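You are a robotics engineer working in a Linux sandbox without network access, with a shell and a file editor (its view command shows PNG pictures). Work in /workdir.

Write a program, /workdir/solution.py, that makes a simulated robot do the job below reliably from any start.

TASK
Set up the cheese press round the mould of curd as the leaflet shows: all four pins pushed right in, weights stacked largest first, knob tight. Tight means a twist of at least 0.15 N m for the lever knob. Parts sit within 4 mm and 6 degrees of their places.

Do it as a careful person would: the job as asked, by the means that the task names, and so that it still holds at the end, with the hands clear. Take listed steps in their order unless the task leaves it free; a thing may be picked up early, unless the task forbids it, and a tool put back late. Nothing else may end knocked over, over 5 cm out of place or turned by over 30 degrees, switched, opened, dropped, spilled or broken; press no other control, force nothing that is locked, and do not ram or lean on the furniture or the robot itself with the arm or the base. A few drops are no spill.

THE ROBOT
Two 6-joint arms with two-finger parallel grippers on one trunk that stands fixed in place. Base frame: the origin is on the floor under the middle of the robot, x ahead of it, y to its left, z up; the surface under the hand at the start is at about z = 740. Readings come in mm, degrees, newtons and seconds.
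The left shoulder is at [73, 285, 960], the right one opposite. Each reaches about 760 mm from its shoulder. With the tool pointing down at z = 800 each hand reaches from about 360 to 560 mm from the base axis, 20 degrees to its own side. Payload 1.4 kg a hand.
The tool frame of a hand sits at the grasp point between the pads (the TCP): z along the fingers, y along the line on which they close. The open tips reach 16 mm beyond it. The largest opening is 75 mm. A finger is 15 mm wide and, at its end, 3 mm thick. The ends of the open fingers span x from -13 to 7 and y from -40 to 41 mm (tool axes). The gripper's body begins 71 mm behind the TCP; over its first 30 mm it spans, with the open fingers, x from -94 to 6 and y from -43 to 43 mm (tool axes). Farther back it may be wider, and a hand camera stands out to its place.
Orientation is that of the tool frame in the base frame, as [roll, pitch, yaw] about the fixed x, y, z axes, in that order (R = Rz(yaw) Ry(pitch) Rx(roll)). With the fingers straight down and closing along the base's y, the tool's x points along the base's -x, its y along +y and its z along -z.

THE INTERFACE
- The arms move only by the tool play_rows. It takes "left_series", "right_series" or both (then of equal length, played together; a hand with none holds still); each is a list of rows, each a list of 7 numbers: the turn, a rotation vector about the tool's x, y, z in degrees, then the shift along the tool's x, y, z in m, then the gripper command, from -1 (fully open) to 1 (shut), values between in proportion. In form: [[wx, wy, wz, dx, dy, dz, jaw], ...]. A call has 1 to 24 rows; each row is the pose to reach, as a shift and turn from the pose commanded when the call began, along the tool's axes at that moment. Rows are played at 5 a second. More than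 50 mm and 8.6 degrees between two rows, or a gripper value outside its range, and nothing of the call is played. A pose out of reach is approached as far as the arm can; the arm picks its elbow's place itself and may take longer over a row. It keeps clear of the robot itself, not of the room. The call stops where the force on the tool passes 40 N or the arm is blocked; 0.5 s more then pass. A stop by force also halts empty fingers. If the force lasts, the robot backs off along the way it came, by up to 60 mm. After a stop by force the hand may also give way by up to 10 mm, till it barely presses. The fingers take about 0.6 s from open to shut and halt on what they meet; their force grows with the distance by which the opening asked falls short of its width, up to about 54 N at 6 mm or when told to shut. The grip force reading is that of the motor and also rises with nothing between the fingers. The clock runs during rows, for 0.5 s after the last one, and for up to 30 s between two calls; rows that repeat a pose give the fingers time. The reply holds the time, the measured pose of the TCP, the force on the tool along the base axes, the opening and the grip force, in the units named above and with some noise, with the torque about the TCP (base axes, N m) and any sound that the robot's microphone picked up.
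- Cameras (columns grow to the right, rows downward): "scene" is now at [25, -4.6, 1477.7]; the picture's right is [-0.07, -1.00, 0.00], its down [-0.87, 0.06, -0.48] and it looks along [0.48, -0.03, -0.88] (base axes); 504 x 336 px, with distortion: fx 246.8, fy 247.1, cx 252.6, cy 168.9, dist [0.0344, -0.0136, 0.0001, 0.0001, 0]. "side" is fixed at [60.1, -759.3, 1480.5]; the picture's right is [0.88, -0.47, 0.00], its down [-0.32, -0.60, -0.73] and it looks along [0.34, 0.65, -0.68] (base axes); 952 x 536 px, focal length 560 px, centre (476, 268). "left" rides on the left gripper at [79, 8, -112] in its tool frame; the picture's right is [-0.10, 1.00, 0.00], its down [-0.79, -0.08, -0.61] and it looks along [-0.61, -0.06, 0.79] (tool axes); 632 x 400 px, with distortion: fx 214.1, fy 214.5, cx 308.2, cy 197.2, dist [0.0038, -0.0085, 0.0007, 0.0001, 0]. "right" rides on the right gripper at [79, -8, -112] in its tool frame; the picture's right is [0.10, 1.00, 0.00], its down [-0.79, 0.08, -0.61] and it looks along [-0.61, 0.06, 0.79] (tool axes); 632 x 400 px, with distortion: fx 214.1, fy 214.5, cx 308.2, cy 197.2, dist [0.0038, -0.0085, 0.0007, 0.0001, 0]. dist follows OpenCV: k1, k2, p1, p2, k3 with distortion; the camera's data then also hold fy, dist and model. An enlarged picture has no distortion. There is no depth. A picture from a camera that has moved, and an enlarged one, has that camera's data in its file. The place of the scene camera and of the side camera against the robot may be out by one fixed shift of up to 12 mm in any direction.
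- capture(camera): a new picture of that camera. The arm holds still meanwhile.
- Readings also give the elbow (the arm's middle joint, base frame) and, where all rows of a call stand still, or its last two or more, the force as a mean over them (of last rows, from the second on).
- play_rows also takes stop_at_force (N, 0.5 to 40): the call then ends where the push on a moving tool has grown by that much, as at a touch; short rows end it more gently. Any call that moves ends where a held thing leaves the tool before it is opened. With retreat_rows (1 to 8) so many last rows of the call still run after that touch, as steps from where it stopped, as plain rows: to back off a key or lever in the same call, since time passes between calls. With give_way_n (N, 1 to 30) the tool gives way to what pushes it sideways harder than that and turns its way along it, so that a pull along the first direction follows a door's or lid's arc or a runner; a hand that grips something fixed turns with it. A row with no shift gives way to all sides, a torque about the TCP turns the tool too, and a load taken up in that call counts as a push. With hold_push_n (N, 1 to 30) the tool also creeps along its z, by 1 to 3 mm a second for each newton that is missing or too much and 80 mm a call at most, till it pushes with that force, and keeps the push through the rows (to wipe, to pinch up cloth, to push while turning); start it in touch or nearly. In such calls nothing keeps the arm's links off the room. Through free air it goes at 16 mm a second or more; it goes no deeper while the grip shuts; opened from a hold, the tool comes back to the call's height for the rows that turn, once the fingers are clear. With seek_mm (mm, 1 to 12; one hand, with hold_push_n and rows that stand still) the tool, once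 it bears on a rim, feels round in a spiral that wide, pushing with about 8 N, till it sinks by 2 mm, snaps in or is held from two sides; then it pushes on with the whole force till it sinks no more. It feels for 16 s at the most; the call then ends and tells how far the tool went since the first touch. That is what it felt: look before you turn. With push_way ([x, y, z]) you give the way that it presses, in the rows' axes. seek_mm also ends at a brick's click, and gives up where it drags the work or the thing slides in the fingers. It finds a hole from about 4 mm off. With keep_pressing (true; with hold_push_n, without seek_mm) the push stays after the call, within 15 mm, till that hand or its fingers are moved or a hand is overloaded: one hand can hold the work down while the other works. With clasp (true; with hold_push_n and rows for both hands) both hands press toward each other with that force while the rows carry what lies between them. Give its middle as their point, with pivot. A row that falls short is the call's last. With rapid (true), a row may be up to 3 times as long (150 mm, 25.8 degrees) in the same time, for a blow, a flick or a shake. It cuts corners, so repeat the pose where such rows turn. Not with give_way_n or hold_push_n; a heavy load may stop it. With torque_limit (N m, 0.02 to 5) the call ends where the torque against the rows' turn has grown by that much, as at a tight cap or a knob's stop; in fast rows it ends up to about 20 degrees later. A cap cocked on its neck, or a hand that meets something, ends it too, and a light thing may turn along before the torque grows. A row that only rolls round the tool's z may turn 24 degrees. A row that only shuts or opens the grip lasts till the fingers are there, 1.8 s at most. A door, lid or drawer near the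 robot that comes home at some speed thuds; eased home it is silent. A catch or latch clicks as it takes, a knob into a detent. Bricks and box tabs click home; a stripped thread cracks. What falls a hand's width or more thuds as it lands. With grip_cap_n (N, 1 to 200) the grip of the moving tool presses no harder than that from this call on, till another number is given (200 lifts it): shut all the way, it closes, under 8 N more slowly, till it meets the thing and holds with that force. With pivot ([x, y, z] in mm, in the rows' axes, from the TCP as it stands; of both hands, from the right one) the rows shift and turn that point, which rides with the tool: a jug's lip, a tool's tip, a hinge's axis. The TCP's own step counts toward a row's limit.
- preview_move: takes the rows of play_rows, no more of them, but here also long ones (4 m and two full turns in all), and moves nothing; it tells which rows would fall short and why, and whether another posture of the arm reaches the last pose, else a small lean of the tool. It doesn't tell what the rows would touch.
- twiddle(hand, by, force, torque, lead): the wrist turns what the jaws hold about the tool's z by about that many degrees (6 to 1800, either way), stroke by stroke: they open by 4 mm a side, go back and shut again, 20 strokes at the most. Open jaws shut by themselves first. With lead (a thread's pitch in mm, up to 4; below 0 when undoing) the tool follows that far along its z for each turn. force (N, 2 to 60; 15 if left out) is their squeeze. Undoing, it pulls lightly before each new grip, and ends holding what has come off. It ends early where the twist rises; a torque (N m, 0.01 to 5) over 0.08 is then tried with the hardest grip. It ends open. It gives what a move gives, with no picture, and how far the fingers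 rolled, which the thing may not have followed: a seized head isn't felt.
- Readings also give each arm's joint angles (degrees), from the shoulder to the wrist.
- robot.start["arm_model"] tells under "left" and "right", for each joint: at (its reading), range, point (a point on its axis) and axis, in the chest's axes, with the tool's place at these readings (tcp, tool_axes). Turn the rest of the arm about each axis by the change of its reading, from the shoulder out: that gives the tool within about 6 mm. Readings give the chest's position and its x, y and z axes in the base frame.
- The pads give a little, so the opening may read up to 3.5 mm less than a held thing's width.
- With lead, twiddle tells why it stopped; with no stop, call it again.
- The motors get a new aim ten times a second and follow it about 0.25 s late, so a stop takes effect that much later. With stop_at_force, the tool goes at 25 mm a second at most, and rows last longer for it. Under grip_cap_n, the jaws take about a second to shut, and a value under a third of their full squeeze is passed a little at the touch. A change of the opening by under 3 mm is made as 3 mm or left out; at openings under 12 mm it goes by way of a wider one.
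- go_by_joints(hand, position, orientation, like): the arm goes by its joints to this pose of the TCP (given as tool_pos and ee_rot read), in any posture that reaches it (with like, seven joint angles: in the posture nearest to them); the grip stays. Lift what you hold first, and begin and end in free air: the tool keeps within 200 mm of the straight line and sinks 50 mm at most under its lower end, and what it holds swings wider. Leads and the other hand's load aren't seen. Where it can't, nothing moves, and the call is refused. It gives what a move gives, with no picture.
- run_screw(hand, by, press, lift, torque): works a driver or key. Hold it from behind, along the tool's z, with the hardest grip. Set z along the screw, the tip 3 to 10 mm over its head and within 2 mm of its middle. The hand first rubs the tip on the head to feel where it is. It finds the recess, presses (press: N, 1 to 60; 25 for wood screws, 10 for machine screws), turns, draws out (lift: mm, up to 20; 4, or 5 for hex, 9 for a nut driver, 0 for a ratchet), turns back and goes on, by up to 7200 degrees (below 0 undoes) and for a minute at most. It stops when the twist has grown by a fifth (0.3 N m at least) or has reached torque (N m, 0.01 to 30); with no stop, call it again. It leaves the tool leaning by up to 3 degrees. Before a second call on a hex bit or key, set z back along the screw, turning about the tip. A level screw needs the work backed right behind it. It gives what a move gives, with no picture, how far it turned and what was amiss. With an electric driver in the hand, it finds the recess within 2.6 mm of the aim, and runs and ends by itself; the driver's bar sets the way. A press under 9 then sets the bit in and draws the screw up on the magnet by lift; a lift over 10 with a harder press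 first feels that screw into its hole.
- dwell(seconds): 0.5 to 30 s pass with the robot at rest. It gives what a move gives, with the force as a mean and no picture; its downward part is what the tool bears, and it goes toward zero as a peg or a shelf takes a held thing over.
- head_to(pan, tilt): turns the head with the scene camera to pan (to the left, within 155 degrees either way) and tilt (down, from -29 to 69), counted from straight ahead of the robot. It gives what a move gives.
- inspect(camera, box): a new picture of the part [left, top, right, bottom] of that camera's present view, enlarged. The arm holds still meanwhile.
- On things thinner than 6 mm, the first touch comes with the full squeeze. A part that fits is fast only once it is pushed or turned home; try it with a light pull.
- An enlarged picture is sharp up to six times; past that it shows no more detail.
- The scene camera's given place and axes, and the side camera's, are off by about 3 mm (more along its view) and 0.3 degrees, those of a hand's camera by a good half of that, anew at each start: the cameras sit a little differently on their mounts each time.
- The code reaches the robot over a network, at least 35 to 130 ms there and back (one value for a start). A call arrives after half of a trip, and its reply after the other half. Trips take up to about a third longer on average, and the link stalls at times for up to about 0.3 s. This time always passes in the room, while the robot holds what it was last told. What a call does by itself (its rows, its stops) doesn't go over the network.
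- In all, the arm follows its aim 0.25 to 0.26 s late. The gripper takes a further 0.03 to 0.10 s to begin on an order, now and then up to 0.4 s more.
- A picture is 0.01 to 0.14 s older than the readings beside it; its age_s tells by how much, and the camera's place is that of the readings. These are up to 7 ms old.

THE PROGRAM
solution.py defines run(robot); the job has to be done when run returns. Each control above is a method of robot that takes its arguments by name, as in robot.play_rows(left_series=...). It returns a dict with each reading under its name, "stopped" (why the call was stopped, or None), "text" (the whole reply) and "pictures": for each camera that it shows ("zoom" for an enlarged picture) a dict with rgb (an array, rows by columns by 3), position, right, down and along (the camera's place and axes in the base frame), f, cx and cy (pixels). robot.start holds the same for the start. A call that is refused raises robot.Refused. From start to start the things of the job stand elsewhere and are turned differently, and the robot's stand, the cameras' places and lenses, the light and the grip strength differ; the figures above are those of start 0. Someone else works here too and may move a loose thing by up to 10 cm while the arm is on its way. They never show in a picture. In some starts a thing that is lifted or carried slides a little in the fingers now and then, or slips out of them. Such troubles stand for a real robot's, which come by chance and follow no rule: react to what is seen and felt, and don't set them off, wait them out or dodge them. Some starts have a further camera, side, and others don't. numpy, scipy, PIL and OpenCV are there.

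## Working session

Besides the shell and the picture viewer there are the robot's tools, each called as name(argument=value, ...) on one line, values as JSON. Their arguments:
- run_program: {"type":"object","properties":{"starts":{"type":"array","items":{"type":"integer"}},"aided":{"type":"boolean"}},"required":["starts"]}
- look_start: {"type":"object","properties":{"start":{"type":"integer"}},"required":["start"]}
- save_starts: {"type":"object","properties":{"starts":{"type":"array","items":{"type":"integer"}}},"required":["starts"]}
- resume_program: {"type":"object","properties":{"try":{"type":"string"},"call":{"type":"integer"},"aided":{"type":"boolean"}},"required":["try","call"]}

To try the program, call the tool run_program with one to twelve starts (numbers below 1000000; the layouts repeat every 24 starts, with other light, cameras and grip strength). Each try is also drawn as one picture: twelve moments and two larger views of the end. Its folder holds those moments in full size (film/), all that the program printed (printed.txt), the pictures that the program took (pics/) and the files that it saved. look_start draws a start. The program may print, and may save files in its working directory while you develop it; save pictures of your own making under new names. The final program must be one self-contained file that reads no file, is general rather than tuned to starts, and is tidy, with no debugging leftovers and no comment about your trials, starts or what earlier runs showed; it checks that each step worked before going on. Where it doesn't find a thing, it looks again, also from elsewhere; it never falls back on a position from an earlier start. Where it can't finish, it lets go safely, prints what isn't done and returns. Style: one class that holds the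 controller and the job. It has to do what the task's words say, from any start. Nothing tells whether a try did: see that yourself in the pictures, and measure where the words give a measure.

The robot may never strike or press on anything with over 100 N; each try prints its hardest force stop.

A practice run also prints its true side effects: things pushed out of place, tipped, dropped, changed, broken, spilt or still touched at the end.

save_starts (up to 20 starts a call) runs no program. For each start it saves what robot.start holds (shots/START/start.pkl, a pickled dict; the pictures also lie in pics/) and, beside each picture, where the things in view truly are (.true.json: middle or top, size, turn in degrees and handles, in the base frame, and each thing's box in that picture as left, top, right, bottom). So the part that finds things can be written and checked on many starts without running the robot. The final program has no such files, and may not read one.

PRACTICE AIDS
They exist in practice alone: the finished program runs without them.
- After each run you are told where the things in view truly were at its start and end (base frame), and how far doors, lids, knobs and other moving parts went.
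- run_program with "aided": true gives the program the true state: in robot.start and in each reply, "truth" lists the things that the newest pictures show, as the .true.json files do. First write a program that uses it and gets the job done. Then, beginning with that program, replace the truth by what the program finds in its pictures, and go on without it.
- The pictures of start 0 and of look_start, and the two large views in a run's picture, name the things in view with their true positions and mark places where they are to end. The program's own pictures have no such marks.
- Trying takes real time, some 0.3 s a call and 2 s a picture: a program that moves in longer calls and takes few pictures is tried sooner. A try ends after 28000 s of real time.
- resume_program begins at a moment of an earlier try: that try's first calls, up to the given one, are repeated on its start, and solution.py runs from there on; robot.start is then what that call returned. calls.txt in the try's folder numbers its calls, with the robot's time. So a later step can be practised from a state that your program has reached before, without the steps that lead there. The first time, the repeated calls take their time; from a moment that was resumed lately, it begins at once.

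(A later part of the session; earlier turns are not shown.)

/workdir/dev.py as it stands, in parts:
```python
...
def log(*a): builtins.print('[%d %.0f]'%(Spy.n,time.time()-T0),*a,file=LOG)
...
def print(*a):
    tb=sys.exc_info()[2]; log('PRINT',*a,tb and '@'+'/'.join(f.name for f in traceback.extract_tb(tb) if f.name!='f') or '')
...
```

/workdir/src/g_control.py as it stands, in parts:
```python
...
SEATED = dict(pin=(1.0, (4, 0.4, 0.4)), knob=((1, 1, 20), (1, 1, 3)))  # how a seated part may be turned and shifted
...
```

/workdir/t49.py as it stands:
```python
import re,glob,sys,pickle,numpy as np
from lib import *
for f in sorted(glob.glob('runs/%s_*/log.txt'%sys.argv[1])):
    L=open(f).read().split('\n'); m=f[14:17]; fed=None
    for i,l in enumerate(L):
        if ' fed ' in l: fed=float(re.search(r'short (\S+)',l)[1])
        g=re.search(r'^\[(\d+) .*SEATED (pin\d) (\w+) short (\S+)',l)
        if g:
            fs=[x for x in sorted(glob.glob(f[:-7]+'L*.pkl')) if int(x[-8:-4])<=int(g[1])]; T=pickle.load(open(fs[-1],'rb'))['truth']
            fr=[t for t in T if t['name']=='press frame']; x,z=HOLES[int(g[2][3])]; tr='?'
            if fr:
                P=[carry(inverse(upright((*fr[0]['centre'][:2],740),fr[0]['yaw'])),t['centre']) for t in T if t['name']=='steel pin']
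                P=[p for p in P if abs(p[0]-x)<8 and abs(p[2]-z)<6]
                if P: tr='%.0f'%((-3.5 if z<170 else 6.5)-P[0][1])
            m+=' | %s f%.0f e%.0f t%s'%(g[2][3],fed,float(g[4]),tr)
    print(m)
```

```bash
cd /workdir && cat src/c_vision.py src/d_arm.py
```

```text
# --------------------------------------------------------------------------------------------- vision

FEATURES = np.array([[0.25, 0.25, 0.25], [0.7, 0.0, -0.7], [-0.5, 1.0, -0.5]])


def contrast_table():
    """For each pair of colours, the way in which the features must change from one to the other, if known."""
    values = np.array(list(COLOURS.values()), float)
    change = values[None] - values[:, None]
    dark = np.arange(len(values)) == COLOUR["black"]
    change[..., 0] *= np.where(dark[None] | dark[:, None], 1.0, 0.15)
    shiny, woods = COLOUR["shiny"], [COLOUR["wood"], COLOUR["brown"]]
    change[woods, shiny, 0], change[shiny, woods, 0] = 0.7, -0.7
    return np.where(np.linalg.norm(change, axis=-1, keepdims=True) > 0.3, unit(change), 0.0)


CONTRAST = contrast_table()


def make_view(picture):
    rgb = picture["rgb"].astype(np.float32)
    axes = Rotation.from_matrix(np.c_[picture["right"], picture["down"], picture["along"]]).as_matrix()
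    return Record(pose=pose(picture["position"], axes), rgb=rgb, size=np.array(rgb.shape[1::-1]), slopes={},
                  focal=np.array([picture["f"], picture.get("fy", picture["f"])]),
                  middle=np.array([picture["cx"], picture["cy"]]) - 0.5, bend=picture.get("dist", np.zeros(5)))


def project(view, points):
    """Pixels and depths of points."""
    local = carry(inverse(view.pose), points)
    flat = np.clip(local[..., :2] / np.maximum(local[..., 2:], 1.0), -2, 2)
    square = np.minimum((flat ** 2).sum(-1, keepdims=True), 3.4)
    flat = flat * (1 + view.bend[0] * square + view.bend[1] * square ** 2) \
        + 2 * flat * (flat @ view.bend[[3, 2]])[..., None] + square * view.bend[[3, 2]]
    return flat * view.focal + view.middle, local[..., 2]


def zoom_box(view, points, least):
    """The part of a view that shows the points, no smaller than a share of it."""
    pixels = project(view, points)[0]
    low, high = pixels.min(0), pixels.max(0)
    half = view.size / 2 * np.clip(((high - low + 16) / view.size).max(), least, 1)
    middle = np.clip((low + high) / 2, half, view.size - half)
    return [int(value) for value in np.r_[middle - half, middle + half]]


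def slopes(view, blur):
    """The picture's slopes along its columns and rows, in features and relative to its brightness."""
    if blur not in view.slopes:
        smooth = cv2.GaussianBlur(view.rgb, (0, 0), blur)
        level = cv2.GaussianBlur(view.rgb.mean(2), (0, 0), 2.5 * blur)[..., None] + 25
        features = smooth @ FEATURES.T.astype(np.float32)
        view.slopes[blur] = [cv2.Sobel(features, cv2.CV_32F, *way) * (blur + 0.5) * 0.3 / level
                             for way in ((1, 0), (0, 1))]
    return view.slopes[blur]


def response(view, edges, pixels, blur):
    """How strongly the picture shows each edge at each of its pixels (edges by trials by 2)."""
    grid = pixels.astype(np.float32)
    across, down = [cv2.remap(image, grid, None, cv2.INTER_LINEAR) for image in slopes(view, blur)]
    change = across * edges.normal[:, None, :1] + down * edges.normal[:, None, 1:]
    along = down * edges.normal[:, None, :1] - across * edges.normal[:, None, 1:]
    known = edges.contrast.any(1)[:, None]
    strength = np.where(known, (change * edges.contrast[:, None]).sum(2), 0.7 * np.linalg.norm(change, axis=2))
    return np.maximum(strength - 0.5 * np.linalg.norm(along, axis=2), 0)


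def visible_edges(view, things, screens, gap=3.0):
    """Points on the things' edges that the view should show, about gap pixels apart."""
    eye, rows = view.pose[:3, 3], []
    for index, thing in enumerate(things):
        sharp, own, tangents = outline(thing.form, carry(inverse(thing.pose), eye))
        points, ways = carry(thing.pose, sharp), tangents @ thing.pose[:3, :3].T
        pixels, depth = project(view, points)
        length = np.linalg.norm(project(view, points + ways * thing.form.spacing)[0] - pixels, axis=1)
        keep = (depth > 20) & (pixels > 3).all(1) & (pixels < view.size - 4).all(1)
        keep &= (np.arange(len(own)) * 0.618 % 1 < length / gap) & (length * depth > 0.2 * view.focal[0])
        rows.append(np.c_[own, tangents, points, ways, depth, np.full(len(own), index)][keep])
    rows = np.vstack(rows)
    sight = rows[:, 6:9] - eye
    span = np.linalg.norm(sight, axis=1)
    aside = unit(np.cross(sight, rows[:, 9:12])) * (1.2 * rows[:, 12:13] / view.focal[0])
    reach, colour = cast([*things, *screens], eye, unit(np.vstack([sight, sight - aside, sight + aside])))
    reach, colour = reach.reshape(3, -1), colour.reshape(3, -1)
    keep = (reach[0] > span - 1.5 - 2.5 * np.sqrt(np.linalg.norm(aside, axis=1))) & (reach.min(0) > span - 15)
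    edges = Record(own=rows[keep, :3], tangent=rows[keep, 3:6], owner=rows[keep, 13].astype(int),
                   contrast=CONTRAST[colour[1, keep], colour[2, keep]])
    place_edges(view, things, edges)
    return edges


def place_edges(view, things, edges):
    poses = np.array([thing.pose for thing in things])[edges.owner]
    edges.point = np.einsum("nij,nj->ni", poses[:, :3, :3], edges.own) + poses[:, :3, 3]
    ways = np.einsum("nij,nj->ni", poses[:, :3, :3], edges.tangent)
    edges.pixel, edges.depth = project(view, edges.point)
    along = unit(project(view, edges.point + 0.3 * ways)[0] - edges.pixel)
    edges.normal = np.c_[-along[:, 1], along[:, 0]]


def freedom(members, centre, turns, shifts, axes=np.eye(3)):
    """Lets things or views move together; turns and shifts say how far that is likely, about or along each axis."""
    spread = np.diag(np.r_[np.broadcast_to(turns, 3), np.broadcast_to(shifts, 3)].astype(float))
    return Record(members=members, centre=np.array(centre, float),
                  modes=np.kron(np.eye(2), axes) @ spread[:, spread.any(0)])


def pixel_rates(view, things, edges, freedoms):
    """How the edges' pixels move with each mode of each freedom (edges by 2 by modes)."""
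    local = carry(inverse(view.pose), edges.point)
    lens = np.zeros((len(local), 2, 3))
    lens[:, 0, 0], lens[:, 1, 1], lens[:, :, 2] = 1, 1, -local[:, :2] / local[:, 2:]
    lens = lens * (view.focal / local[:, 2:])[..., None] @ view.pose[:3, :3].T
    blocks = []
    for free in freedoms:
        moves = np.array([any(item is member for member in free.members) for item in [*things, view]], float)
        arm = (edges.point - free.centre)[:, None]
        motion = np.cross(np.radians(free.modes[:3].T)[None], arm) + free.modes[3:].T
        blocks.append(lens @ motion.transpose(0, 2, 1) * (moves[edges.owner] - moves[-1])[:, None, None])
    return np.concatenate(blocks, axis=2)


def apply_step(freedoms, step):
    for free in freedoms:
        twist, step = free.modes @ step[:free.modes.shape[1]], step[free.modes.shape[1]:]
        motion = shifted(about(free.centre, twist[:3]), twist[3:])
        for member in free.members:
            member.pose = motion @ member.pose


def rough_step(view, things, screens, freedoms):
    """The move within the freedoms that lays the edges best on the picture, by ever narrower random trials."""
    edges = visible_edges(view, things, screens, gap=6.0)
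    size = sum(free.modes.shape[1] for free in freedoms)
    keep = pixel_rates(view, things, edges, freedoms).any((1, 2))
    if keep.sum() < 8:
        return np.zeros(size)
    keep &= np.arange(len(keep)) * 0.382 % 1 < 260 / keep.sum()
    edges = Record(**{name: values[keep] for name, values in vars(edges).items()})
    rates = pixel_rates(view, things, edges, freedoms).astype(np.float32)
    power, ways = np.linalg.eigh(np.einsum("nai,naj->ij", rates, rates) / len(rates))
    rng, trials = np.random.default_rng(0), np.zeros((1, size))
    for blur, count, reach in ((3.0, 1500, np.inf), (3.0, 500, 4.0), (1.5, 500, 2.5), (1.5, 400, 1.2)):
        spread = ways * np.minimum(reach / np.sqrt(np.maximum(power, 1e-9)), 1.2 if reach == np.inf else 0.5)
        fresh = trials[rng.integers(len(trials), size=count)] + rng.normal(size=(count, size)) @ spread.T
        trials = np.vstack([trials, fresh])
        strength = response(view, edges, edges.pixel[:, None] + (rates @ trials.T).transpose(0, 2, 1), blur)
        score = (strength / (strength + 0.1)).mean(0) - 0.002 * (trials ** 2).sum(1)
        trials = trials[np.argsort(-score)[:12]]
    return trials[0]


def edge_peaks(view, edges, width):
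    """The four likeliest places of each edge along its normal, with their weights."""
    offsets = np.arange(-width, width + 0.1, 0.5)
    strength = response(view, edges, edges.pixel[:, None] + offsets[:, None] * edges.normal[:, None], 0.7)
    before, here, after = strength[:, :-2], strength[:, 1:-1], strength[:, 2:]
    weight = np.where((here > before) & (here >= after) & (here > 0.02), here ** 2 / (here ** 2 + 0.005), 0)
    place = offsets[1:-1] + 0.25 * (after - before) / np.maximum(2 * here - before - after, 1e-6)
    best = np.argsort(-weight, axis=1)[:, :4]
    return np.take_along_axis(place, best, 1), np.take_along_axis(weight, best, 1)


def fit(views, things, freedoms, screens=(), rough=0, widths=(8, 4, 2.5)):
    """Moves things and views within their freedoms till the edges lie on the pictures.

    The first few freedoms, as many as rough says, are searched widely one by one before all are refined together.
    Gives each thing the number of its edge points in view and the share of them that the pictures bear out,
    and returns the covariance of the modes.
    """
    size = sum(free.modes.shape[1] for free in freedoms)
    total, firmness = np.zeros(size), np.eye(size)
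    for free, first in zip(freedoms[:rough], np.cumsum([0] + [free.modes.shape[1] for free in freedoms])):
        step = rough_step(views[0], things, screens, [free])
        apply_step([free], step)
        total[first:first + len(step)] = step
    for width in widths:
        seen = [(view, visible_edges(view, things, screens)) for view in views]
        seen = [(view, edges) for view, edges in seen if len(edges.owner)]
        if not seen:
            for thing in things:
                thing.seen, thing.support = 0, 0.0
            return firmness
        rates = np.vstack([np.einsum("na,nai->ni", edges.normal, pixel_rates(view, things, edges, freedoms))
                           for view, edges in seen])
        place, weight = map(np.vstack, zip(*[edge_peaks(view, edges, width) for view, edges in seen]))
        step = np.zeros(size)
        for spread in np.geomspace(width / 2, max(width / 6, 0.6), 10):
            miss = place - (rates @ step)[:, None]
            share = weight * np.exp(-0.5 * (miss / spread) ** 2)
            share /= (share.sum(1, keepdims=True) + 0.15) * 4 * spread ** 2
            firmness = rates.T @ (rates * share.sum(1, keepdims=True)) + np.eye(size)
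            step += np.linalg.solve(firmness, rates.T @ (share * miss).sum(1) - total - step)
        apply_step(freedoms, step)
        total += step
    owner = np.concatenate([edges.owner for _, edges in seen])
    borne = (weight * (np.abs(place - (rates @ step)[:, None]) < 1.0)).max(1)
    for index, thing in enumerate(things):
        thing.seen = int((owner == index).sum())
        thing.support = borne[owner == index].sum() / max(thing.seen, 1)
    return np.linalg.inv(firmness)


# ----------------------------------------------------------------------------------------------- arms
# An arm's angles here: bearing, upper arm from upright, elbow, wrist pitch, wrist yaw, and roll.

STIFFNESS = np.radians([80, 80, 80, 10, 10, 10])  # N m for each degree that a joint is off its command
FRICTION = np.array([0.35, 1.3, 1.1, 1.05, 0.72, 0.6])  # how far a command must lead for the joint to move
PLAY = np.array([0.2, 0.17, 0.08, 0.08, 0.09, 0.07])  # how far a link trails its motor


def make_arm(name, model, chest):
    """An arm's dimensions and joint limits, from the robot's own model of it."""
    point, axis = np.array(model["point"]) + chest, np.array(model["axis"])
    tool = pose(np.array(model["tcp"]) + chest, Rotation.from_matrix(np.transpose(model["tool_axes"])).as_matrix())
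    wrist = point[6] + axis[6] * ((point[5] - point[6]) @ axis[6])
    arm = Record(name=name, side=1 if name == "left" else -1, base=np.r_[point[0, :2], point[1, 2]],
                 links=np.r_[np.hypot(*(point[1] - point[0])[:2]),
                             np.linalg.norm(np.diff([point[1], point[3], point[4], wrist], axis=0), axis=1)],
                 tip=-carry(inverse(tool), wrist) * [1, 0, 1])
    ranges = np.array(model["range"])
    pitches = ranges[[1, 3, 4]] + (angles_for(arm, tool)[1:4] - np.array(model["at"])[[1, 3, 4]])[:, None]
    arm.limits = np.vstack([[-120, 120], pitches, ranges[5:] - ranges[5:].mean(1, keepdims=True)])
    arm.limits[2, 0] = 12.0
    arm.faults = belief(np.r_[np.zeros(12), 0.07, 0.3, 0.3, np.zeros(6)],
                        np.r_[np.full(6, 0.2), 0.6, 1.0, 1.5, 1.3, 1.5, 1.2, 0.07, 0.35, 0.5, 5, 5, 2, 2, 2, 2])
    arm.drag = belief(np.r_[np.zeros(6), FRICTION, 0], np.r_[np.full(6, 0.4), 0.25 * FRICTION, 0])  # sag, friction, kg
    return arm


def angles_for(arm, tools):
    """The joint angles that give tool poses; not numbers where a pose is too far off."""
    tools = np.asarray(tools)
    wrist = tools[..., :3, 3] - tools[..., :3, :3] @ arm.tip - arm.base
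    swing = np.arctan2(wrist[..., 1], wrist[..., 0])
    out = np.stack([np.cos(swing), np.sin(swing), 0 * swing], -1)
    across, ahead = np.cross(Z, out), tools[..., :3, 2]
    pitch = np.arctan2((ahead * out).sum(-1), ahead[..., 2]) % (2 * np.pi)
    yaw = np.arcsin(np.clip((ahead * across).sum(-1), -1, 1))
    under = out * np.cos(pitch)[..., None] - Z * np.sin(pitch)[..., None]
    roll = np.arctan2(-(under * tools[..., :3, 1]).sum(-1), (under * tools[..., :3, 0]).sum(-1))
    offset, upper, fore, link = arm.links
    far = np.hypot(wrist[..., 0], wrist[..., 1]) - offset - link * np.sin(pitch)
    high = wrist[..., 2] - link * np.cos(pitch)
    cosine = (far ** 2 + high ** 2 - upper ** 2 - fore ** 2) / (2 * upper * fore)
    elbow = np.arccos(np.where(np.abs(cosine) <= 1, cosine, np.nan))
    lean = np.arctan2(far, high) - np.arctan2(fore * np.sin(elbow), upper + fore * np.cos(elbow))
    return np.degrees(np.stack([swing, lean, elbow, pitch - lean - elbow, yaw, roll], -1))


def chain(arm, angles):
    """The tool poses at joint angles, with a point on each joint's axis and that axis."""
    q = np.radians(angles)[..., None]
    out = np.cos(q[..., 0, :]) * X + np.sin(q[..., 0, :]) * Y
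    across, points = np.cross(Z, out), [arm.base + 0 * out, arm.base + arm.links[0] * out]
    for k in (1, 2, 3):
        pitch = q[..., 1:k + 1, :].sum(-2)
        link = np.sin(pitch) * out + np.cos(pitch) * Z
        points.append(points[-1] + arm.links[k] * link)
    under = np.cross(across, link)
    ahead = np.cos(q[..., 4, :]) * link + np.sin(q[..., 4, :]) * across
    x_axis = np.cos(q[..., 5, :]) * under + np.sin(q[..., 5, :]) * np.cross(ahead, under)
    tools = np.zeros(out.shape[:-1] + (4, 4))
    tools[..., :3, :3] = np.stack([x_axis, np.cross(ahead, x_axis), ahead], -1)
    tools[..., :3, 3], tools[..., 3, 3] = points[-1] + tools[..., :3, :3] @ arm.tip, 1
    return tools, np.stack([*points, points[-1]], -2), np.stack([Z + 0 * out, across, across, across, -under, ahead], -2)


def tool_at(arm, angles):
    return chain(arm, angles)[0]


def joint_rates(arm, angles):
    """The tool's turn and shift for a degree of each joint (6 by 6)."""
    tools, points, axes = chain(arm, angles)
    return np.concatenate([axes, np.radians(np.cross(axes, tools[..., None, :3, 3] - points))], -1).swapaxes(-1, -2)


def torques(arm, angles, force, point):
    """The joint torques (N m) that balance a force at a point of the tool."""
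    tools, points, axes = chain(arm, angles)
    levers = np.cross(axes, (tools[..., :3, :] @ np.r_[point, 1])[..., None, :] - points)
    return (levers * np.asarray(force)[..., None, :]).sum(-1) / 1000


def fault_rates(arm, angles, mass, centre):
    """How far the joints truly stand from their readings for a unit of each fault (6 by 21).

    The faults: offsets that hold near the present posture, lasting offsets, the give of three joints under
    load, and shifts of the base and of the tool.
    """
    tools, points, axes = chain(arm, angles)
    load = torques(arm, angles, -9.81 * Z * mass, centre) - [0, 6.5, 4.5, 0.5, 0, 0]
    for joint, weight in ((2, 12.0), (3, 5.0), (4, 14.0)):
        lever = np.cross(axes[..., :joint, :], points[..., joint:joint + 1, :] - points[..., :joint, :])
        load[..., :joint] -= lever[..., 2] * weight / 1000
    shifts = np.linalg.inv(joint_rates(arm, angles))[..., 3:]
    same = np.broadcast_to(np.eye(6), shifts.shape[:-1] + (6,))
    return np.concatenate([same, same, (same * load[..., None])[..., 1:4], shifts, shifts @ tools[..., :3, :3]], -1)


def belief(mean, spread):
    return Record(mean=np.array(mean, float), cov=np.diag(np.square(spread, dtype=float)))


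def loosen(state, spread, first=0):
    span = np.arange(first, first + len(spread))
    state.cov[span, span] += np.square(spread)


def leeway(arm, angles):
    """How far the joint that is nearest to a limit is from it."""
    return np.nan_to_num(np.minimum(angles - arm.limits[:, 0], arm.limits[:, 1] - angles), nan=-99).min(-1)


def aim(position, heading, tilt):
    """A tool pose with its jaws level, its fingers tilted from straight down toward the heading."""
    return pose(position, turn(Z * heading) @ turn(-Y * tilt) @ np.diag([-1.0, 1.0, -1.0]))
```

```bash
cd /workdir && cat src/f_search.py; cat dev.py; cat mk.sh; cat sub.py; cat ov.sh; cat lg.sh
```

```text
# ------------------------------------------------------------------------------------------ searching

WORK_AREA, CELL = np.array([(130, -830), (900, 830)]), 3.0
# How the colours show against the table's, in light and in shade: the features' means and spreads.
PALETTE = (("table", (0.01, 0, 0), (0.05, 0.028, 0.007)), ("table", (-0.22, -0.02, -0.017), (0.14, 0.055, 0.013)),
           ("wood", (0.1, 0.49, 0.035), (0.09, 0.07, 0.015)), ("wood", (-0.23, 0.69, 0.06), (0.17, 0.11, 0.03)),
           ("white steel shiny", (0.19, 0.23, -0.015), (0.15, 0.07, 0.012)),
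           ("brown", (-0.23, 0.58, -0.13), (0.18, 0.08, 0.025)), ("black", (-0.52, 0.06, -0.06), (0.18, 0.045, 0.012)),
           ("red", (-0.17, 0.69, -0.43), (0.16, 0.11, 0.06)), ("green", (-0.19, 0.04, 0.34), (0.16, 0.04, 0.05)),
           ("yellow", (0.14, 0.64, 0.19), (0.12, 0.08, 0.027)))
UNMODELLED = ("robot", "hand", "leaflet", "stranger", "unseen")  # things whose looks aren't known
TWINS = dict(knob=(0, 30), frame=(0, 180), lever=(0, 180), pin=(0, 180))  # turns that only edges tell apart
LOW = 45.0  # things lower than this above the table hide nothing, and a part may lie on them


def in_view(view, points):
    pixels, depth = project(view, points)
    return (depth > 20) & (pixels > 0).all(-1) & (pixels < view.size - 1).all(-1)


def within(lines, points, margin):
    return (points[..., :2] @ lines[:, :2].T + lines[:, 2]).max(-1) < -margin


def in_reach(points):
    return np.hypot(points[..., 0] - 73, np.abs(points[..., 1]) - 285) < 730


def grid(area, height=0.0, cell=CELL):
    xs, ys = np.meshgrid(*[np.arange(low, high, cell) for low, high in area.T], indexing="ij")
    return np.stack([xs, ys, 0 * xs + TABLE + height], -1)


def colour_shares(view):
    """For each colour of the palette, how likely each pixel is to show it."""
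    if not hasattr(view, "shares"):
        features = np.log(cv2.GaussianBlur(view.rgb, (0, 0), 0.7) + 10) @ FEATURES.T.astype(np.float32)
        points = grid(np.array([(220, -600), (650, 700)]), 0, 6)
        columns, rows = project(view, points[in_view(view, points)])[0].astype(int).T
        samples = features[rows, columns]
        blue = samples[(samples[:, 1] < -0.1) & (samples[:, 0] > 3.4)]
        features -= np.median(blue, 0) if len(blue) > 50 else (3.79, -0.27, 0.01)
        odds = np.array([(4 + (((features - mean) / spread) ** 2).sum(-1)) ** -3.5 / spread.prod()
                         for mean, spread in np.float32([row[1:] for row in PALETTE])])
        view.shares = odds / odds.sum(0)
    return view.shares


def covered(view, things, margin=1):
    """The pixels that things take up: for each colour, and last those of their tall pieces."""
    masks = np.zeros((len(COLOUR) + 1, *view.size[::-1]), np.uint8)
    for thing in things:
        for piece in thing.form.pieces:
            corners = carry(thing.pose, piece.corners)
            pixels, depth = project(view, corners)
            layers = [*COLOUR.values()] if thing.kind in UNMODELLED else [piece.colour]
            for layer in layers + [-1] * int(corners[:, 2].max() > TABLE + LOW) if depth.min() > 5 else ():
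                cv2.fillConvexPoly(masks[layer], cv2.convexHull(pixels.round().astype(np.int32)), 1)
    return np.array([cv2.dilate(mask, np.ones((2 * margin + 1,) * 2)) for mask in masks]) > 0


def evidence(view, form, known, table):
    """How much each pixel on the table speaks for a shape, by a colour of its own that is unaccounted for, or against."""
    margins = [copy_at(thing, shifted(thing.pose, (x, y, 0)))
               for thing in known if thing.kind == "leaflet" for x in (-22, 22) for y in (-22, 22)]
    masks, (result, top) = covered(view, known + margins), np.zeros((2, *view.size[::-1]), np.float32)
    masks[COLOUR["table"]], doubt = True, np.where(masks[-1], np.float32(-0.2), np.float32(-1))
    for (names, *_), share in zip(PALETTE, colour_shares(view)):
        colours = [COLOUR[name] for name in names.split()]
        own = bool(form.colours & set(colours))
        result += share * np.where(masks[colours].any(0), doubt * (0.3 if own else 1), np.float32(1 if own else -0.3))
    points = grid(WORK_AREA, 0, 6)
    pixels = project(view, points[in_view(view, points) & within(table, points, 6)])[0].round().astype(np.int32)
    return result * (cv2.fillConvexPoly(top, cv2.convexHull(pixels), 1) if len(pixels) else 0)


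def plan_view(views, images, area, height=0.0):
    """Images that go with the views, laid on a level plane; later views go over earlier ones."""
    points = grid(area, height)
    result = np.zeros(points.shape[:2], np.float32)
    for view, image in zip(views, images):
        pixels, depth = project(view, points)
        pixels[depth < 20] = -9
        cv2.remap(image, pixels.astype(np.float32), None, cv2.INTER_LINEAR, result, cv2.BORDER_TRANSPARENT)
    return result


def filling(form, lie):
    """Evenly spread points that fill a shape as it lies on the ground, in a few level slices."""
    corners = carry(lie, form.edges[:, :3])
    low, high = corners.min(0), corners.max(0)
    shares = np.arange(1, 8000)[:, None] * 1.22074 ** -np.arange(1.0, 4.0) % 1
    points, slices = low + shares * (high - low), steps(0, high[2], np.clip(form.radius / 8, 5, 16))
    points[:, 2] = slices[(shares[:, 2] * len(slices)).astype(int)]
    return points[distance(form, carry(inverse(lie), points)) < 0.5][:int(60 + form.radius / 2)]


def likely_places(views, images, form, lie, yaws, table, count):
    """The poses on the table at which a shape takes in most of the evidence, with the mean of that."""
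    points, spots = filling(form, lie), grid(WORK_AREA, 0, 10)
    spots = spots[np.any([in_view(view, spots) for view in views], 0) & within(table, spots, -20)][:, :2]
    if len(spots) < 4:
        return []
    pad = int(np.hypot(points[:, 0], points[:, 1]).max() / CELL) + 2
    area = np.array([spots.min(0) - pad * CELL, spots.max(0) + (pad + 1) * CELL])
    cells = grid(area)
    layers = {height: plan_view(views, images, area, height) for height in np.unique(points[:, 2])}
    cells = cells[pad:-pad, pad:-pad]
    best, turned = np.zeros((2, *cells.shape[:2]), np.float32)
    for yaw in yaws:
        offsets = (points @ turn(Z * yaw)[:2].T / CELL).round().astype(int) + pad
        score = np.zeros_like(best)
        for (i, j), height in zip(offsets, points[:, 2]):
            score += layers[height][i:i + len(best), j:j + best.shape[1]]
        turned[score > best] = yaw
        best = np.maximum(best, score)
    best *= (within(table, cells, 0) & in_reach(cells)) / np.float32(len(points))
    found = []
    while len(found) < count and best.max() > 0.05:
        i, j = np.unravel_index(best.argmax(), best.shape)
        found.append((best[i, j], upright(cells[i, j], turned[i, j]) @ lie))
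        cv2.circle(best, (int(j), int(i)), int(min(form.radius, 45) / CELL), 0, -1)
    return found


def settle(form, place, view, props):
    """Slides a pose along the line of sight to where the shape rests on one of the props, or else on the table."""
    centre, bottom = carry(place, form.centre), carry(place, form.edges[:, :3])[:, 2].min()
    heights, sight = np.arange(0.0, 200.0, 1.5), view.pose[:3, 3] - centre
    shifts = np.outer(heights + TABLE - bottom, sight / max(sight[2], 30))
    free = gaps_between(props, part_spheres(form, place)[:, :3] + shifts[:, None], 0.0, 5.0) > -2.5
    rests = [k + 1 for k in np.flatnonzero(free[1:-1] & ~free[:-2]) + 1
             if heights[k] < 6 or cast(props, centre + shifts[k], -Z[None])[0][0] < centre[2] - bottom + 8]
    return shifted(place, shifts[max([k for k in rests if heights[k] < LOW], default=0 if free[0] else min(rests, default=0))])


def judge(view, image, thing, known, turns, shifts):
    """Fits a thing to a view within the turns and shifts, and scores how well its edges and colours are borne out."""
    fit([view], [thing], [freedom([thing], carry(thing.pose, thing.form.centre), turns, shifts)], known, 1, (4, 2.5))
    inside, near, around = [covered(view, [thing], margin).any(0) for margin in (0, 2, 5)]
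    weight = cv2.blur(inside.astype(np.float32), (3, 3)) ** 4
    match = ((image * weight).sum() - 0.5 * np.maximum(image[around & ~near], 0).sum()) / (weight.sum() + 10)
    thing.score = thing.support * min(thing.seen / 15, 1) + 0.5 * match
    return thing


def search(views, kind, known, table, dropped=False):
    """Looks for a thing among the known ones; gives what it finds, the likeliest first.

    A part that may have been dropped is also looked for toppled, lying on other things and propped against them.
    """
    form, finds = SHAPES[kind], []
    images = [evidence(view, form, known, table) for view in views]
    blots = [cv2.dilate(cv2.erode(image, np.ones((3, 3))), np.ones((5, 5))) for image in images]

    def try_out(place, turns, shifts, handicap, props):
        points = carry(place, list(itertools.product(*zip(form.low, form.high))))
        view, image = max(zip(views, images), key=lambda pair: (in_view(pair[0], points).sum(), pair[0].focal[0]))
        thing = Record(kind=kind, form=form, pose=settle(form, place, view, props), handicap=handicap)
        finds.append(judge(view, image, thing, known, turns, shifts))
        thing.pose, thing.score = settle(form, thing.pose, view, props), thing.score - handicap

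    props = [thing for thing in known if dropped and thing.kind not in UNMODELLED]
    for tumble in [0] + (TUMBLES[kind].angles if dropped and kind in TUMBLES else []):
        plain = kind in ROUND and tumble % 180 == 0
        yaws = [0] if plain else range(-20, 21, 4) if kind == "leaflet" else range(0, 360, 5 if form.radius > 60 else 10)
        turns, shift = 0 if plain and kind != "knob" else np.clip(400 / form.radius, 3, 10), max(form.radius / 25, 5)
        places = likely_places(views, blots, form, lying(kind, tumble), yaws, table, 5)
        for (share, place), yaw in itertools.product(places, TWINS.get(kind, (0,))):
            if share > 0.5 * places[0][0]:
                place, handicap = about(place[:3, 3], Z * yaw) @ place, 0.05 * (tumble != 0)
                try_out(place, (0, 0, turns), (shift, shift, 0), handicap, props)
                if finds[-1].pose[2, 3] > place[2, 3] + 3:
                    try_out(place, (0, 0, turns), (shift, shift, 0), handicap + 0.03, ())
    for thing in sorted(finds, key=lambda thing: -thing.score)[:3 * dropped]:
        try_out(thing.pose, (9, 9, 3), 4, thing.handicap + 0.1, props)
    return sorted(finds, key=lambda thing: -thing.score)


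def lies_alike(thing, place):
    """Whether a thing lies much as it would at another pose."""
    length, angle = apart(thing.pose, place)
    return length < 15 and (angle_between(thing.pose[:3, 2], place[:3, 2]) if thing.kind in ROUND else angle) < 25


def table_top(views):
    """The lines that bound as much of the table as the pictures show."""
    blue = (plan_view(views, [colour_shares(view)[:2].sum(0) for view in views], WORK_AREA) > 0.7).astype(np.uint8)
    _, labels, stats, _ = cv2.connectedComponentsWithStats(cv2.morphologyEx(blue, cv2.MORPH_OPEN, np.ones((5, 5))))
    large = 1 + np.flatnonzero(stats[1:, cv2.CC_STAT_AREA] > 2000)
    return ConvexHull(WORK_AREA[0] + CELL * np.argwhere(np.isin(labels, large))).equations


def strangers(views, known, table):
    """Tall obstacles over the large patches of the table that neither show its colour nor are explained."""
    points = grid(WORK_AREA)
    images = [(1 - colour_shares(view)[:2].sum(0)) * ~covered(view, known).any(0) for view in views]
    odd = (plan_view(views, images, WORK_AREA) > 0.9) & within(table, points, 10)
    count, labels = cv2.connectedComponents(cv2.morphologyEx(odd.astype(np.uint8), cv2.MORPH_OPEN, np.ones((9, 9))))
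    patches = [points[labels == k] for k in range(1, count) if (labels == k).sum() * CELL ** 2 > 2500]
    rims = [cv2.boxPoints(cv2.minAreaRect(patch[:, :2].astype(np.float32))).round() for patch in patches]
    return [Record(kind="stranger", pose=pose(), form=shape(
        [hull([(*corner, z) for corner in rim for z in (TABLE, TABLE + 280)])], spacing=500)) for rim in rims]
import pickle,time,os,traceback,glob,sys
from PIL import Image
np.set_printoptions(precision=1,suppress=True,linewidth=200)
NAMES={'press frame':'frame','whey pan':'pan','cheese mould':'mould','follower disc':'follower','guide bar':'bar','plunger rod':'plunger','press lever':'lever','steel pin':'pin','black weight':'black','red weight':'red','green weight':'green','yellow weight':'yellow','lever knob':'knob'}
T0=time.time(); LOG=open('log.txt','w',buffering=1)
import builtins
def log(*a): builtins.print('[%d %.0f]'%(Spy.n,time.time()-T0),*a,file=LOG)
class Spy:
    n=0; truth=None; t=0; last=None
    def __init__(s,r): s.r=r; s.start=r.start; s.Refused=r.Refused; Spy.t=r.start.get('time_s')
    def __getattr__(s,k):
        def f(**kw):
            r=getattr(s.r,k)(**kw); Spy.n+=1; Spy.t=r.get('time_s',Spy.t)
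            if 'left_force' in r: Spy.last={k:v for k,v in r.items() if k!='pictures'}
            if r.get('pictures') and 'truth' in r: Spy.truth=r['truth']
            if r.get('stopped') or 'out of reach' in r.get('text',''): log('STOPPED',r.get('stopped'),[l for l in r['text'].split('\n') if not l.startswith(('left_','right_','chest','head','time'))])
            for l in r.get('text','').split('\n'):
                if 'sound' in l.lower() or 'heard' in l.lower(): log('SOUND',l[:200])
            return r
        return f
def overlay(view,things,screens,k=1.5):
    im=cv2.resize(np.clip(view.rgb,0,255).astype(np.uint8),None,fx=k,fy=k,interpolation=cv2.INTER_CUBIC)
    e=visible_edges(view,things,screens,gap=3)
    for p,c in zip(e.pixel,e.contrast):
        q=np.round((p+.5)*k-.5).astype(int); im[q[1]:q[1]+1,q[0]:q[0]+1]=(0,255,0) if c.any() else (255,0,255)
    return cv2.resize(im,(948,600))
def wrap_method(name,after=None,before=None):
    global log
    old=getattr(CheesePress,name)
    def f(self,*a,**k):
        b=before and before(self,*a,**k)
        r=old(self,*a,**k)
        try: after and after(self,r,b,*a,**k)
        except Exception as e: log('DEVERR',name,repr(e))
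        return r
    f.__name__=name; setattr(CheesePress,name,f)
def slim(t): return Record(kind=t.kind,name=getattr(t,'name',t.kind),pose=t.pose.copy(),mounted=getattr(t,'mounted',False))
def rel(t):
    f=[u for u in Spy.truth if u['name']=='press frame']
    return carry(inverse(upright((*f[0]['centre'][:2],740),f[0]['yaw'])),t['centre']) if f else t['centre']
def pre_look(self,arm,*a,**k):
    for t in self.things: t.seen=0; t.support=0
    return self.tool(arm),arm.held and arm.in_hand.copy(),[slim(t) for t in self.things if t.kind not in UNMODELLED]
def post_look(self,r,b,arm,focus=None,spots=(),seated=False,width=1.0,tries=3):
    if tries<3: log('PRINT RELOOK',tries)
    views,(hand,)=r; shown=[t for t in self.things if t.kind not in UNMODELLED]
    Image.fromarray(np.hstack([overlay(v,shown,[hand]) for v in views[-3:]] if len(views)<4 else [overlay(v,shown,[hand]) for v in (views[0],views[1],views[3])])).save('L%04d.jpg'%Spy.n,quality=88)
    pickle.dump(dict(views=[Record(**{**vars(v),'rgb':v.rgb.astype(np.uint8),'slopes':{}}) for v in views],hand=hand.pose,opening=arm.opening,before=b,things=[slim(t) for t in shown],held=arm.held and arm.held.name,truth=Spy.truth,link=arm.link),open('L%04d.pkl'%Spy.n,'wb'))
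    m='look %s hand %s %s'%(arm.name[0],hand.pose[:3,3]-b[0][:3,3],turn_of(hand.pose@inverse(b[0])))
    if arm.held: d=arm.in_hand@inverse(b[1]); m+=' held %s %s'%(carry(d,PAD)-PAD,turn_of(d))
    if focus: o=[t for t in b[2] if t.name==focus.name][0]; m+=' focus %s %s'%(focus.pose[:3,3]-o.pose[:3,3],turn_of(focus.pose@inverse(o.pose)))
    if seated and Spy.truth: m+=' TRUE %s est %s'%([(rel(t),t['tilt']) for t in Spy.truth if NAMES[t['name']]==focus.kind and t['centre'][2]>765][-1:],carry(inverse(self.parts['frame'].pose),carry(focus.pose,focus.form.centre)))
    log(m,' '.join('%s:%d/%.2f'%(getattr(t,'name',t.kind)[:4],t.seen,t.support) for t in shown if t.kind=='frame' or t is focus or t is arm.held))
wrap_method('look',post_look,pre_look)
wrap_method('grip',lambda s,r,b,part,plan:log('gripped',part.name,plan.arm.name,'opening',plan.arm.opening,'width',plan.width,'cost %.1f'%plan.cost,'tilt %.0f'%angle_between(s.tool(plan.arm)[:3,2],-Z),'q',plan.arm.motor.round()))
QUIET=[1]
wrap_method('run_up',lambda s,r,b,arm,tool,way:QUIET[0] or log('  run_up',carry(tool,PAD)-carry(s.tool(arm),PAD),turn_of(tool@inverse(s.tool(arm))),'m %.2f'%arm.drag.mean[12]))
def st(s,arm,target): return 'short %.1f lat %s F %s'%(s.short_of(arm.held,target),((carry(arm.held.pose,target.leads)-carry(target.goal,target.leads))@target.across.T).ravel(),np.array(Spy.last[arm.name+'_force']))+' rot %s'%turn_of(arm.held.pose@inverse(target.goal))
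wrap_method('feed',lambda s,r,b,arm,target,aside:log(' fed',st(s,arm,target)))
def tg(s,arm): return s.aim_at(arm.held,arm.held.pose)
def near(s,arm): return arm.held and arm.held.kind!='frame' and apart(tg(s,arm).goal,arm.held.pose)[0]<100
wrap_method('plunge',lambda s,r,b,arm,*a:near(s,arm) and log('   plunged depth',tg(s,arm).depth,st(s,arm,tg(s,arm))),lambda s,arm,*a:near(s,arm) and log('   gate',st(s,arm,tg(s,arm))))
wrap_method('travel',lambda s,r,b,arm,tool,*a:log('travel',arm.name,tool[:3,3].round(),'miss',tool[:3,3]-s.tool(arm)[:3,3],'m %.2f'%arm.drag.mean[12]))
wrap_method('leave_seated',lambda s,r,b,*a:log('SEATED',b.name,s.sits_right(b),'short %.1f'%s.short_of(b,s.aim_at(b,b.pose))),lambda s,arm,*a:arm.held)
wrap_method('find',lambda s,r,b,part,*a:log('FOUND',part.name,part.pose[:3,3],part.pose[:3,2],'TRUE',[(t['centre'],t['tilt']) for t in Spy.truth or [] if NAMES[t['name']]==part.kind]),lambda s,part,*a:log('FIND',part.name,part.pose is not None and part.pose[:3,3]))
wrap_method('look_at_knob',lambda s,r,b,*a:log('knob gap %.1f'%r))
wrap_method('haul',lambda s,r,b,frame,plan:log('HAULED',frame.pose[:2,3],bearing(frame.pose[:,0]),'wanted',plan.places[-1][:2,3],bearing(plan.places[-1][:,0])))
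wrap_method('rub',lambda s,r,b,arm,target,*a:log('   rubbed',st(s,arm,target)),lambda s,arm,target,*a:log('   stuck %.1f'%s.short_of(arm.held,target)))
def save(job,tag):
    d={k:v for k,v in vars(job).items() if k!='robot'}
    for v in [job.head]+[a.lens for a in job.arms]:
        if v: v.slopes={}
    pickle.dump((Spy.n,d),open('S%04d_%s.pkl'%(Spy.n,tag),'wb')); log('==== state',tag,'t',Spy.t)
def begin(robot,state=None):
    robot=Spy(robot)
    if not state: return CheesePress(robot)
    job=CheesePress.__new__(CheesePress); Spy.n,d=pickle.load(open(state,'rb')); vars(job).update(d); job.robot=robot
    for t in [*job.parts.values(),*job.fixtures]: t.form=SHAPES.get(t.kind,t.form); vars(t).setdefault('mishaps',0); [vars(t).setdefault(k,False) for k in('lost','askew')]; vars(t).setdefault('refuted',[])
    job.table=getattr(job.table,'lines',job.table)
    return job
def world(job): log('WORLD',' '.join('%s(%.0f,%.0f,%.0f)'%(t.kind,*carry(t.pose,t.form.centre)[:2],bearing(t.pose[:,0])) for t in job.things))
def print(*a):
    tb=sys.exc_info()[2]; log('PRINT',*a,tb and '@'+'/'.join(f.name for f in traceback.extract_tb(tb) if f.name!='f') or '')
log('wall',time.strftime('%H:%M:%S'),'cpus',os.cpu_count(),os.getcwd())
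class Halt(Exception): pass
def go(robot,state=None,stop=None):
    job=begin(robot,state); P=CheesePress.persist
    def persist(self,step,*parts):
        tag=parts[0].name if parts else step.__name__
        if step==self.tighten: tag='tighten'
        elif (state and step==self.survey) or (parts and parts[0].mounted): return True
        if tag in('frame','pan'): world(self)
        if parts: save(self,tag)
        if tag==stop: raise Halt
        return P(self,step,*parts)
    CheesePress.persist=persist
    try: job.work()
    except Halt: pass
    except Exception: log(traceback.format_exc())
    import resource; log('RSS',resource.getrusage(0).ru_maxrss//1024,'cpu %.0f'%time.process_time(),'t',Spy.t)
    return job
_views=CheesePress.table_views
def table_views(self):
    v=_views(self)
    if self.table is not None: pickle.dump(dict(views=[Record(**{**vars(x),'rgb':x.rgb.astype(np.uint8),'slopes':{}}) for x in v],things=[slim(t) for t in self.things if t.kind!='stranger'],table=self.table,truth=Spy.truth),open('T%04d.pkl'%Spy.n,'wb'))
    return v
CheesePress.table_views=table_views
JL=open('joints.pkl','wb')
_play=CheesePress.play
def play(self,arm,commands,**k):
    m0=arm.motor.copy(); r=_play(self,arm,commands,**k)
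    pickle.dump(dict(n=Spy.n,arm=arm.name,m0=m0,cmds=np.array(commands),m1=angles_for(arm,self.read_pose(r,arm)),drag=arm.drag.mean.copy(),F=r[arm.name+'_force'],M=r[arm.name+'_moment'],t=r['time_s'],q=r[arm.name+'_joint angles'],op=r[arm.name+'_opening']),JL); JL.flush()
    return r
CheesePress.play=play
_note=CheesePress.note
def note(self,reply,mover=None,path=()):
    if mover: pickle.dump(dict(want=path[-1].copy()),JL)
    return _note(self,reply,mover,path)
CheesePress.note=note
_search=search
def search(views,kind,known,table,dropped=False):
    r=_search(views,kind,known,table,dropped)
    if dropped:
        pickle.dump(dict(views=[Record(**{k:v for k,v in {**vars(x),'rgb':x.rgb.astype(np.uint8),'slopes':{}}.items() if k!='shares'}) for x in views],kind=kind,known=[Record(kind=t.kind,pose=t.pose,form=t.form if t.kind in('hand','stranger') else None) for t in known],floors=[Record(lines=table)],truth=Spy.truth),open('W%04d.pkl'%Spy.n,'wb'))
        log('  searched',kind,len(views),[(int(100*x.score),*carry(x.pose,x.form.centre).astype(int).tolist(),int(angle_between(x.pose[:3,2],Z))) for x in r[:3]])
    return r
wrap_method('search_seat',lambda s,r,b,part:log('  seat',[int(100*x.score) for x in r]))
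#!/bin/bash
# usage: mk.sh [state.pkl|-] [stop]
s=${1:--}; [ "$s" = "-" ] && s=None || s="'/workdir/$s'"
echo "def run(robot): go(robot,$s,'$2')" > /workdir/d2.py
cd /workdir && python build.py dev.py d2.py
def rd(f): return open(f if '.' in f and f[1]!='_' else 'src/'+f).read()
def wr(f,s): open(f if '.' in f and f[1]!='_' else 'src/'+f,'w').write(s)
def sub(f,a,b,n=1):
    s=rd(f); assert s.count(a)>=1,(f,a); wr(f,s.replace(a,b) if n==0 else s.replace(a,b,n))
def cut(f,a,b,new):
    s=rd(f); i=s.index(a); j=s.index(b,i+1) if b else len(s); wr(f,s[:i]+new+s[j:])
A,B,C,D,P,F,G,H='a_geom.py','b_parts.py','c_vision.py','d_arm.py','e_plan.py','f_search.py','g_control.py','h_job.py'
#!/bin/bash
for d in runs/$1_*; do echo "## $d"; grep -E "PRINT|STOPPED|SOUND|HAULED|SEATED .* False|Trouble|Error|RSS|DEVERR|FOUND" $d/log.txt | sed -e 's/array//g' -e 's/  */ /g' -e 's/\[ /[/g' -e 's/ \]/]/g' -e 's/; the commanded pose.*//' -e 's/@persist.persist\?//' | grep -v "torque grew" | cut -c1-${W:-170}; done
#!/bin/bash
# lg.sh RUN [grep -v patterns]
for d in runs/$1_*; do echo "## $d"; grep -v -E "travel|wall${2:+|$2}" $d/log.txt | sed -e 's/array//g' -e 's/  */ /g' -e 's/\[ /[/g' -e 's/ \]/]/g' | cut -c1-${W:-200}; done
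```

```bash
cd /workdir && cat > t50.py <<'E'
import re,glob,sys,collections,numpy as np
G=collections.defaultdict(list);Hh=collections.defaultdict(list);S=collections.defaultdict(list)
for f in sum([glob.glob('runs/%s_*/log.txt'%r) for r in sys.argv[1:]],[]):
    L=open(f).read().split('\n')
    for i,l in enumerate(L):
        if '] gripped' in l:
            name=l.split()[3]
            for m in L[max(i-3,0):i]:
                if ' look ' in m and 'focus' in m and 'held' not in m:
                    x=re.findall(r' %s:(\d+)/([\d.]+)'%name[:4],m)
                    if x: G[name[:3]].append(float(x[-1][1]))
        if ' look ' in l and ' held ' in l:
            x=re.findall(r' (\w+):(\d+)/([\d.]+)',l)
            for n,s,v in x:
                if n!='fram': Hh[n[:3]].append(float(v))
        if '] SEATED' in l:
            name=l.split()[3]
            x=re.findall(r' %s:(\d+)/([\d.]+)'%name[:4],L[i-1])
            if x: S[name[:3]].append(float(x[-1][1]))
for t,D in (('grip',G),('held',Hh),('seated',S)):
    print(t)
    for k,v in D.items(): print('  ',k,len(v),np.sort(v)[:8],np.median(v))
E
python t50.py 043 041 040 039; ls runs | tail -30; python t49.py 043
```

```text
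grip
   bar 102 [0.43 0.43 0.45 0.59 0.72 0.72 0.73 0.73] 0.82
   fra 94 [0.55 0.56 0.59 0.59 0.59 0.6  0.6  0.61] 0.71
   pan 52 [0.49 0.54 0.55 0.56 0.56 0.58 0.58 0.62] 0.7
   mou 58 [0.48 0.55 0.56 0.57 0.59 0.6  0.61 0.61] 0.705
   fol 50 [0.69 0.72 0.72 0.73 0.73 0.73 0.74 0.75] 0.82
   pin 328 [0.26 0.28 0.29 0.3  0.32 0.32 0.32 0.32] 0.49
   plu 60 [0.37 0.62 0.69 0.73 0.75 0.76 0.76 0.77] 0.84
   lev 86 [0.5  0.52 0.52 0.53 0.55 0.56 0.56 0.63] 0.77
   bla 56 [0.59 0.63 0.67 0.7  0.7  0.71 0.77 0.77] 0.855
   red 46 [0.68 0.81 0.87 0.87 0.9  0.91 0.92 0.92] 0.97
   gre 40 [0.54 0.58 0.62 0.7  0.71 0.77 0.77 0.79] 0.9
   yel 34 [0.8  0.86 0.9  0.9  0.92 0.92 0.94 0.94] 0.96
   kno 40 [0.64 0.66 0.68 0.69 0.7  0.71 0.71 0.73] 0.79
held
   bar 139 [0.29 0.3  0.31 0.32 0.32 0.32 0.32 0.32] 0.73
   pan 67 [0.41 0.47 0.48 0.48 0.48 0.52 0.52 0.53] 0.61
   mou 71 [0.52 0.52 0.54 0.57 0.59 0.61 0.61 0.62] 0.71
   fol 66 [0.45 0.47 0.48 0.48 0.48 0.49 0.49 0.5 ] 0.59
   pin 354 [0.31 0.32 0.33 0.35 0.35 0.35 0.36 0.36] 0.6
   plu 79 [0.5  0.51 0.51 0.53 0.56 0.56 0.58 0.58] 0.71
   lev 94 [0.5  0.52 0.54 0.54 0.55 0.56 0.57 0.57] 0.68
   bla 65 [0.65 0.71 0.71 0.73 0.75 0.76 0.77 0.77] 0.84
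   red 56 [0.43 0.48 0.5  0.52 0.53 0.53 0.53 0.55] 0.73
   gre 58 [0.28 0.31 0.46 0.46 0.46 0.46 0.47 0.47] 0.715
   yel 46 [0.63 0.67 0.67 0.7  0.71 0.71 0.72 0.72] 0.8
   kno 50 [0.43 0.49 0.53 0.53 0.54 0.55 0.57 0.57] 0.685
seated
   pan 19 [0.48 0.48 0.48 0.51 0.51 0.53 0.56 0.57] 0.58
   mou 19 [0.57 0.59 0.62 0.64 0.64 0.66 0.67 0.68] 0.68
   fol 19 [0.54 0.65 0.69 0.7  0.71 0.71 0.72 0.76] 0.76
   bar 19 [0.75 0.76 0.78 0.8  0.8  0.82 0.82 0.82] 0.85
   pin 85 [0.4  0.42 0.43 0.43 0.47 0.47 0.48 0.48] 0.56
   plu 20 [0.51 0.55 0.58 0.59 0.59 0.61 0.63 0.64] 0.6799999999999999
   lev 22 [0.54 0.62 0.63 0.63 0.64 0.65 0.65 0.65] 0.665
   bla 15 [0.68 0.68 0.73 0.76 0.77 0.77 0.78 0.8 ] 0.8
   red 15 [0.78 0.79 0.81 0.82 0.83 0.83 0.84 0.86] 0.86
   gre 15 [0.73 0.78 0.81 0.82 0.83 0.83 0.83 0.84] 0.84
   yel 14 [0.84 0.85 0.86 0.86 0.86 0.87 0.87 0.87] 0.87
   kno 14 [0.48 0.49 0.5  0.53 0.53 0.57 0.61 0.64] 0.625
041_start103
041_start104
041_start105
041_start106
041_start107
041_start96
041_start97
041_start98
041_start99
042_start0
042_start2
042_start3
042_start4
042_start5
042_start7
042_start8
042_start9
043_start120
043_start121
043_start122
043_start123
043_start124
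043_start125
043_start126
043_start127
043_start128
043_start129
043_start130
043_start131
044_start11
120 | 0 f1 e2 t1 | 1 f3 e5 t5 | 1 f-0 e0 t0 | 2 f-2 e-1 t0 | 3 f2 e1 t1
121 | 0 f0 e2 t-0 | 1 f5 e11 t9 | 1 f2 e0 t-1 | 2 f-0 e-2 t1 | 3 f-1 e1 t0
122 | 0 f1 e0 t-0 | 1 f3 e4 t3 | 1 f5 e4 t4 | 1 f-1 e1 t0 | 2 f6 e2 t3 | 3 f0 e1 t2
123 | 0 f-0 e3 t0 | 0 f5 e-0 t0 | 1 f4 e5 t4 | 1 f2 e7 t4 | 1 f2 e1 t-1 | 2 f4 e-1 t1 | 3 f2 e2 t1
124 | 0 f1 e1 t1 | 1 f2 e2 t1 | 2 f4 e-1 t1 | 3 f1 e2 t1
125 | 0 f1 e1 t-0 | 1 f3 e5 t5 | 1 f1 e2 t1 | 2 f2 e-0 t0 | 3 f1 e1 t1
126 | 0 f0 e3 t-0 | 1 f2 e0 t1 | 2 f-1 e-2 t-0 | 3 f2 e-1 t2
127 | 0 f-2 e1 t1 | 1 f1 e1 t-1 | 2 f4 e1 t3
128 | 0 f-0 e4 t6 | 0 f1 e9 t9 | 0 f-5 e1 t-0 | 1 f2 e1 t-1
129 | 0 f0 e2 t0 | 1 f2 e1 t-1 | 2 f4 e2 t4 | 3 f2 e1 t0
130 | 0 f-0 e7 t8 | 0 f5 e6 t7 | 0 f-2 e0 t0 | 1 f-2 e0 t-0 | 2 f3 e2 t4 | 3 f-0 e3 t1
131 | 0 f0 e4 t-1 | 0 f7 e0 t-1 | 1 f2 e1 t0
```

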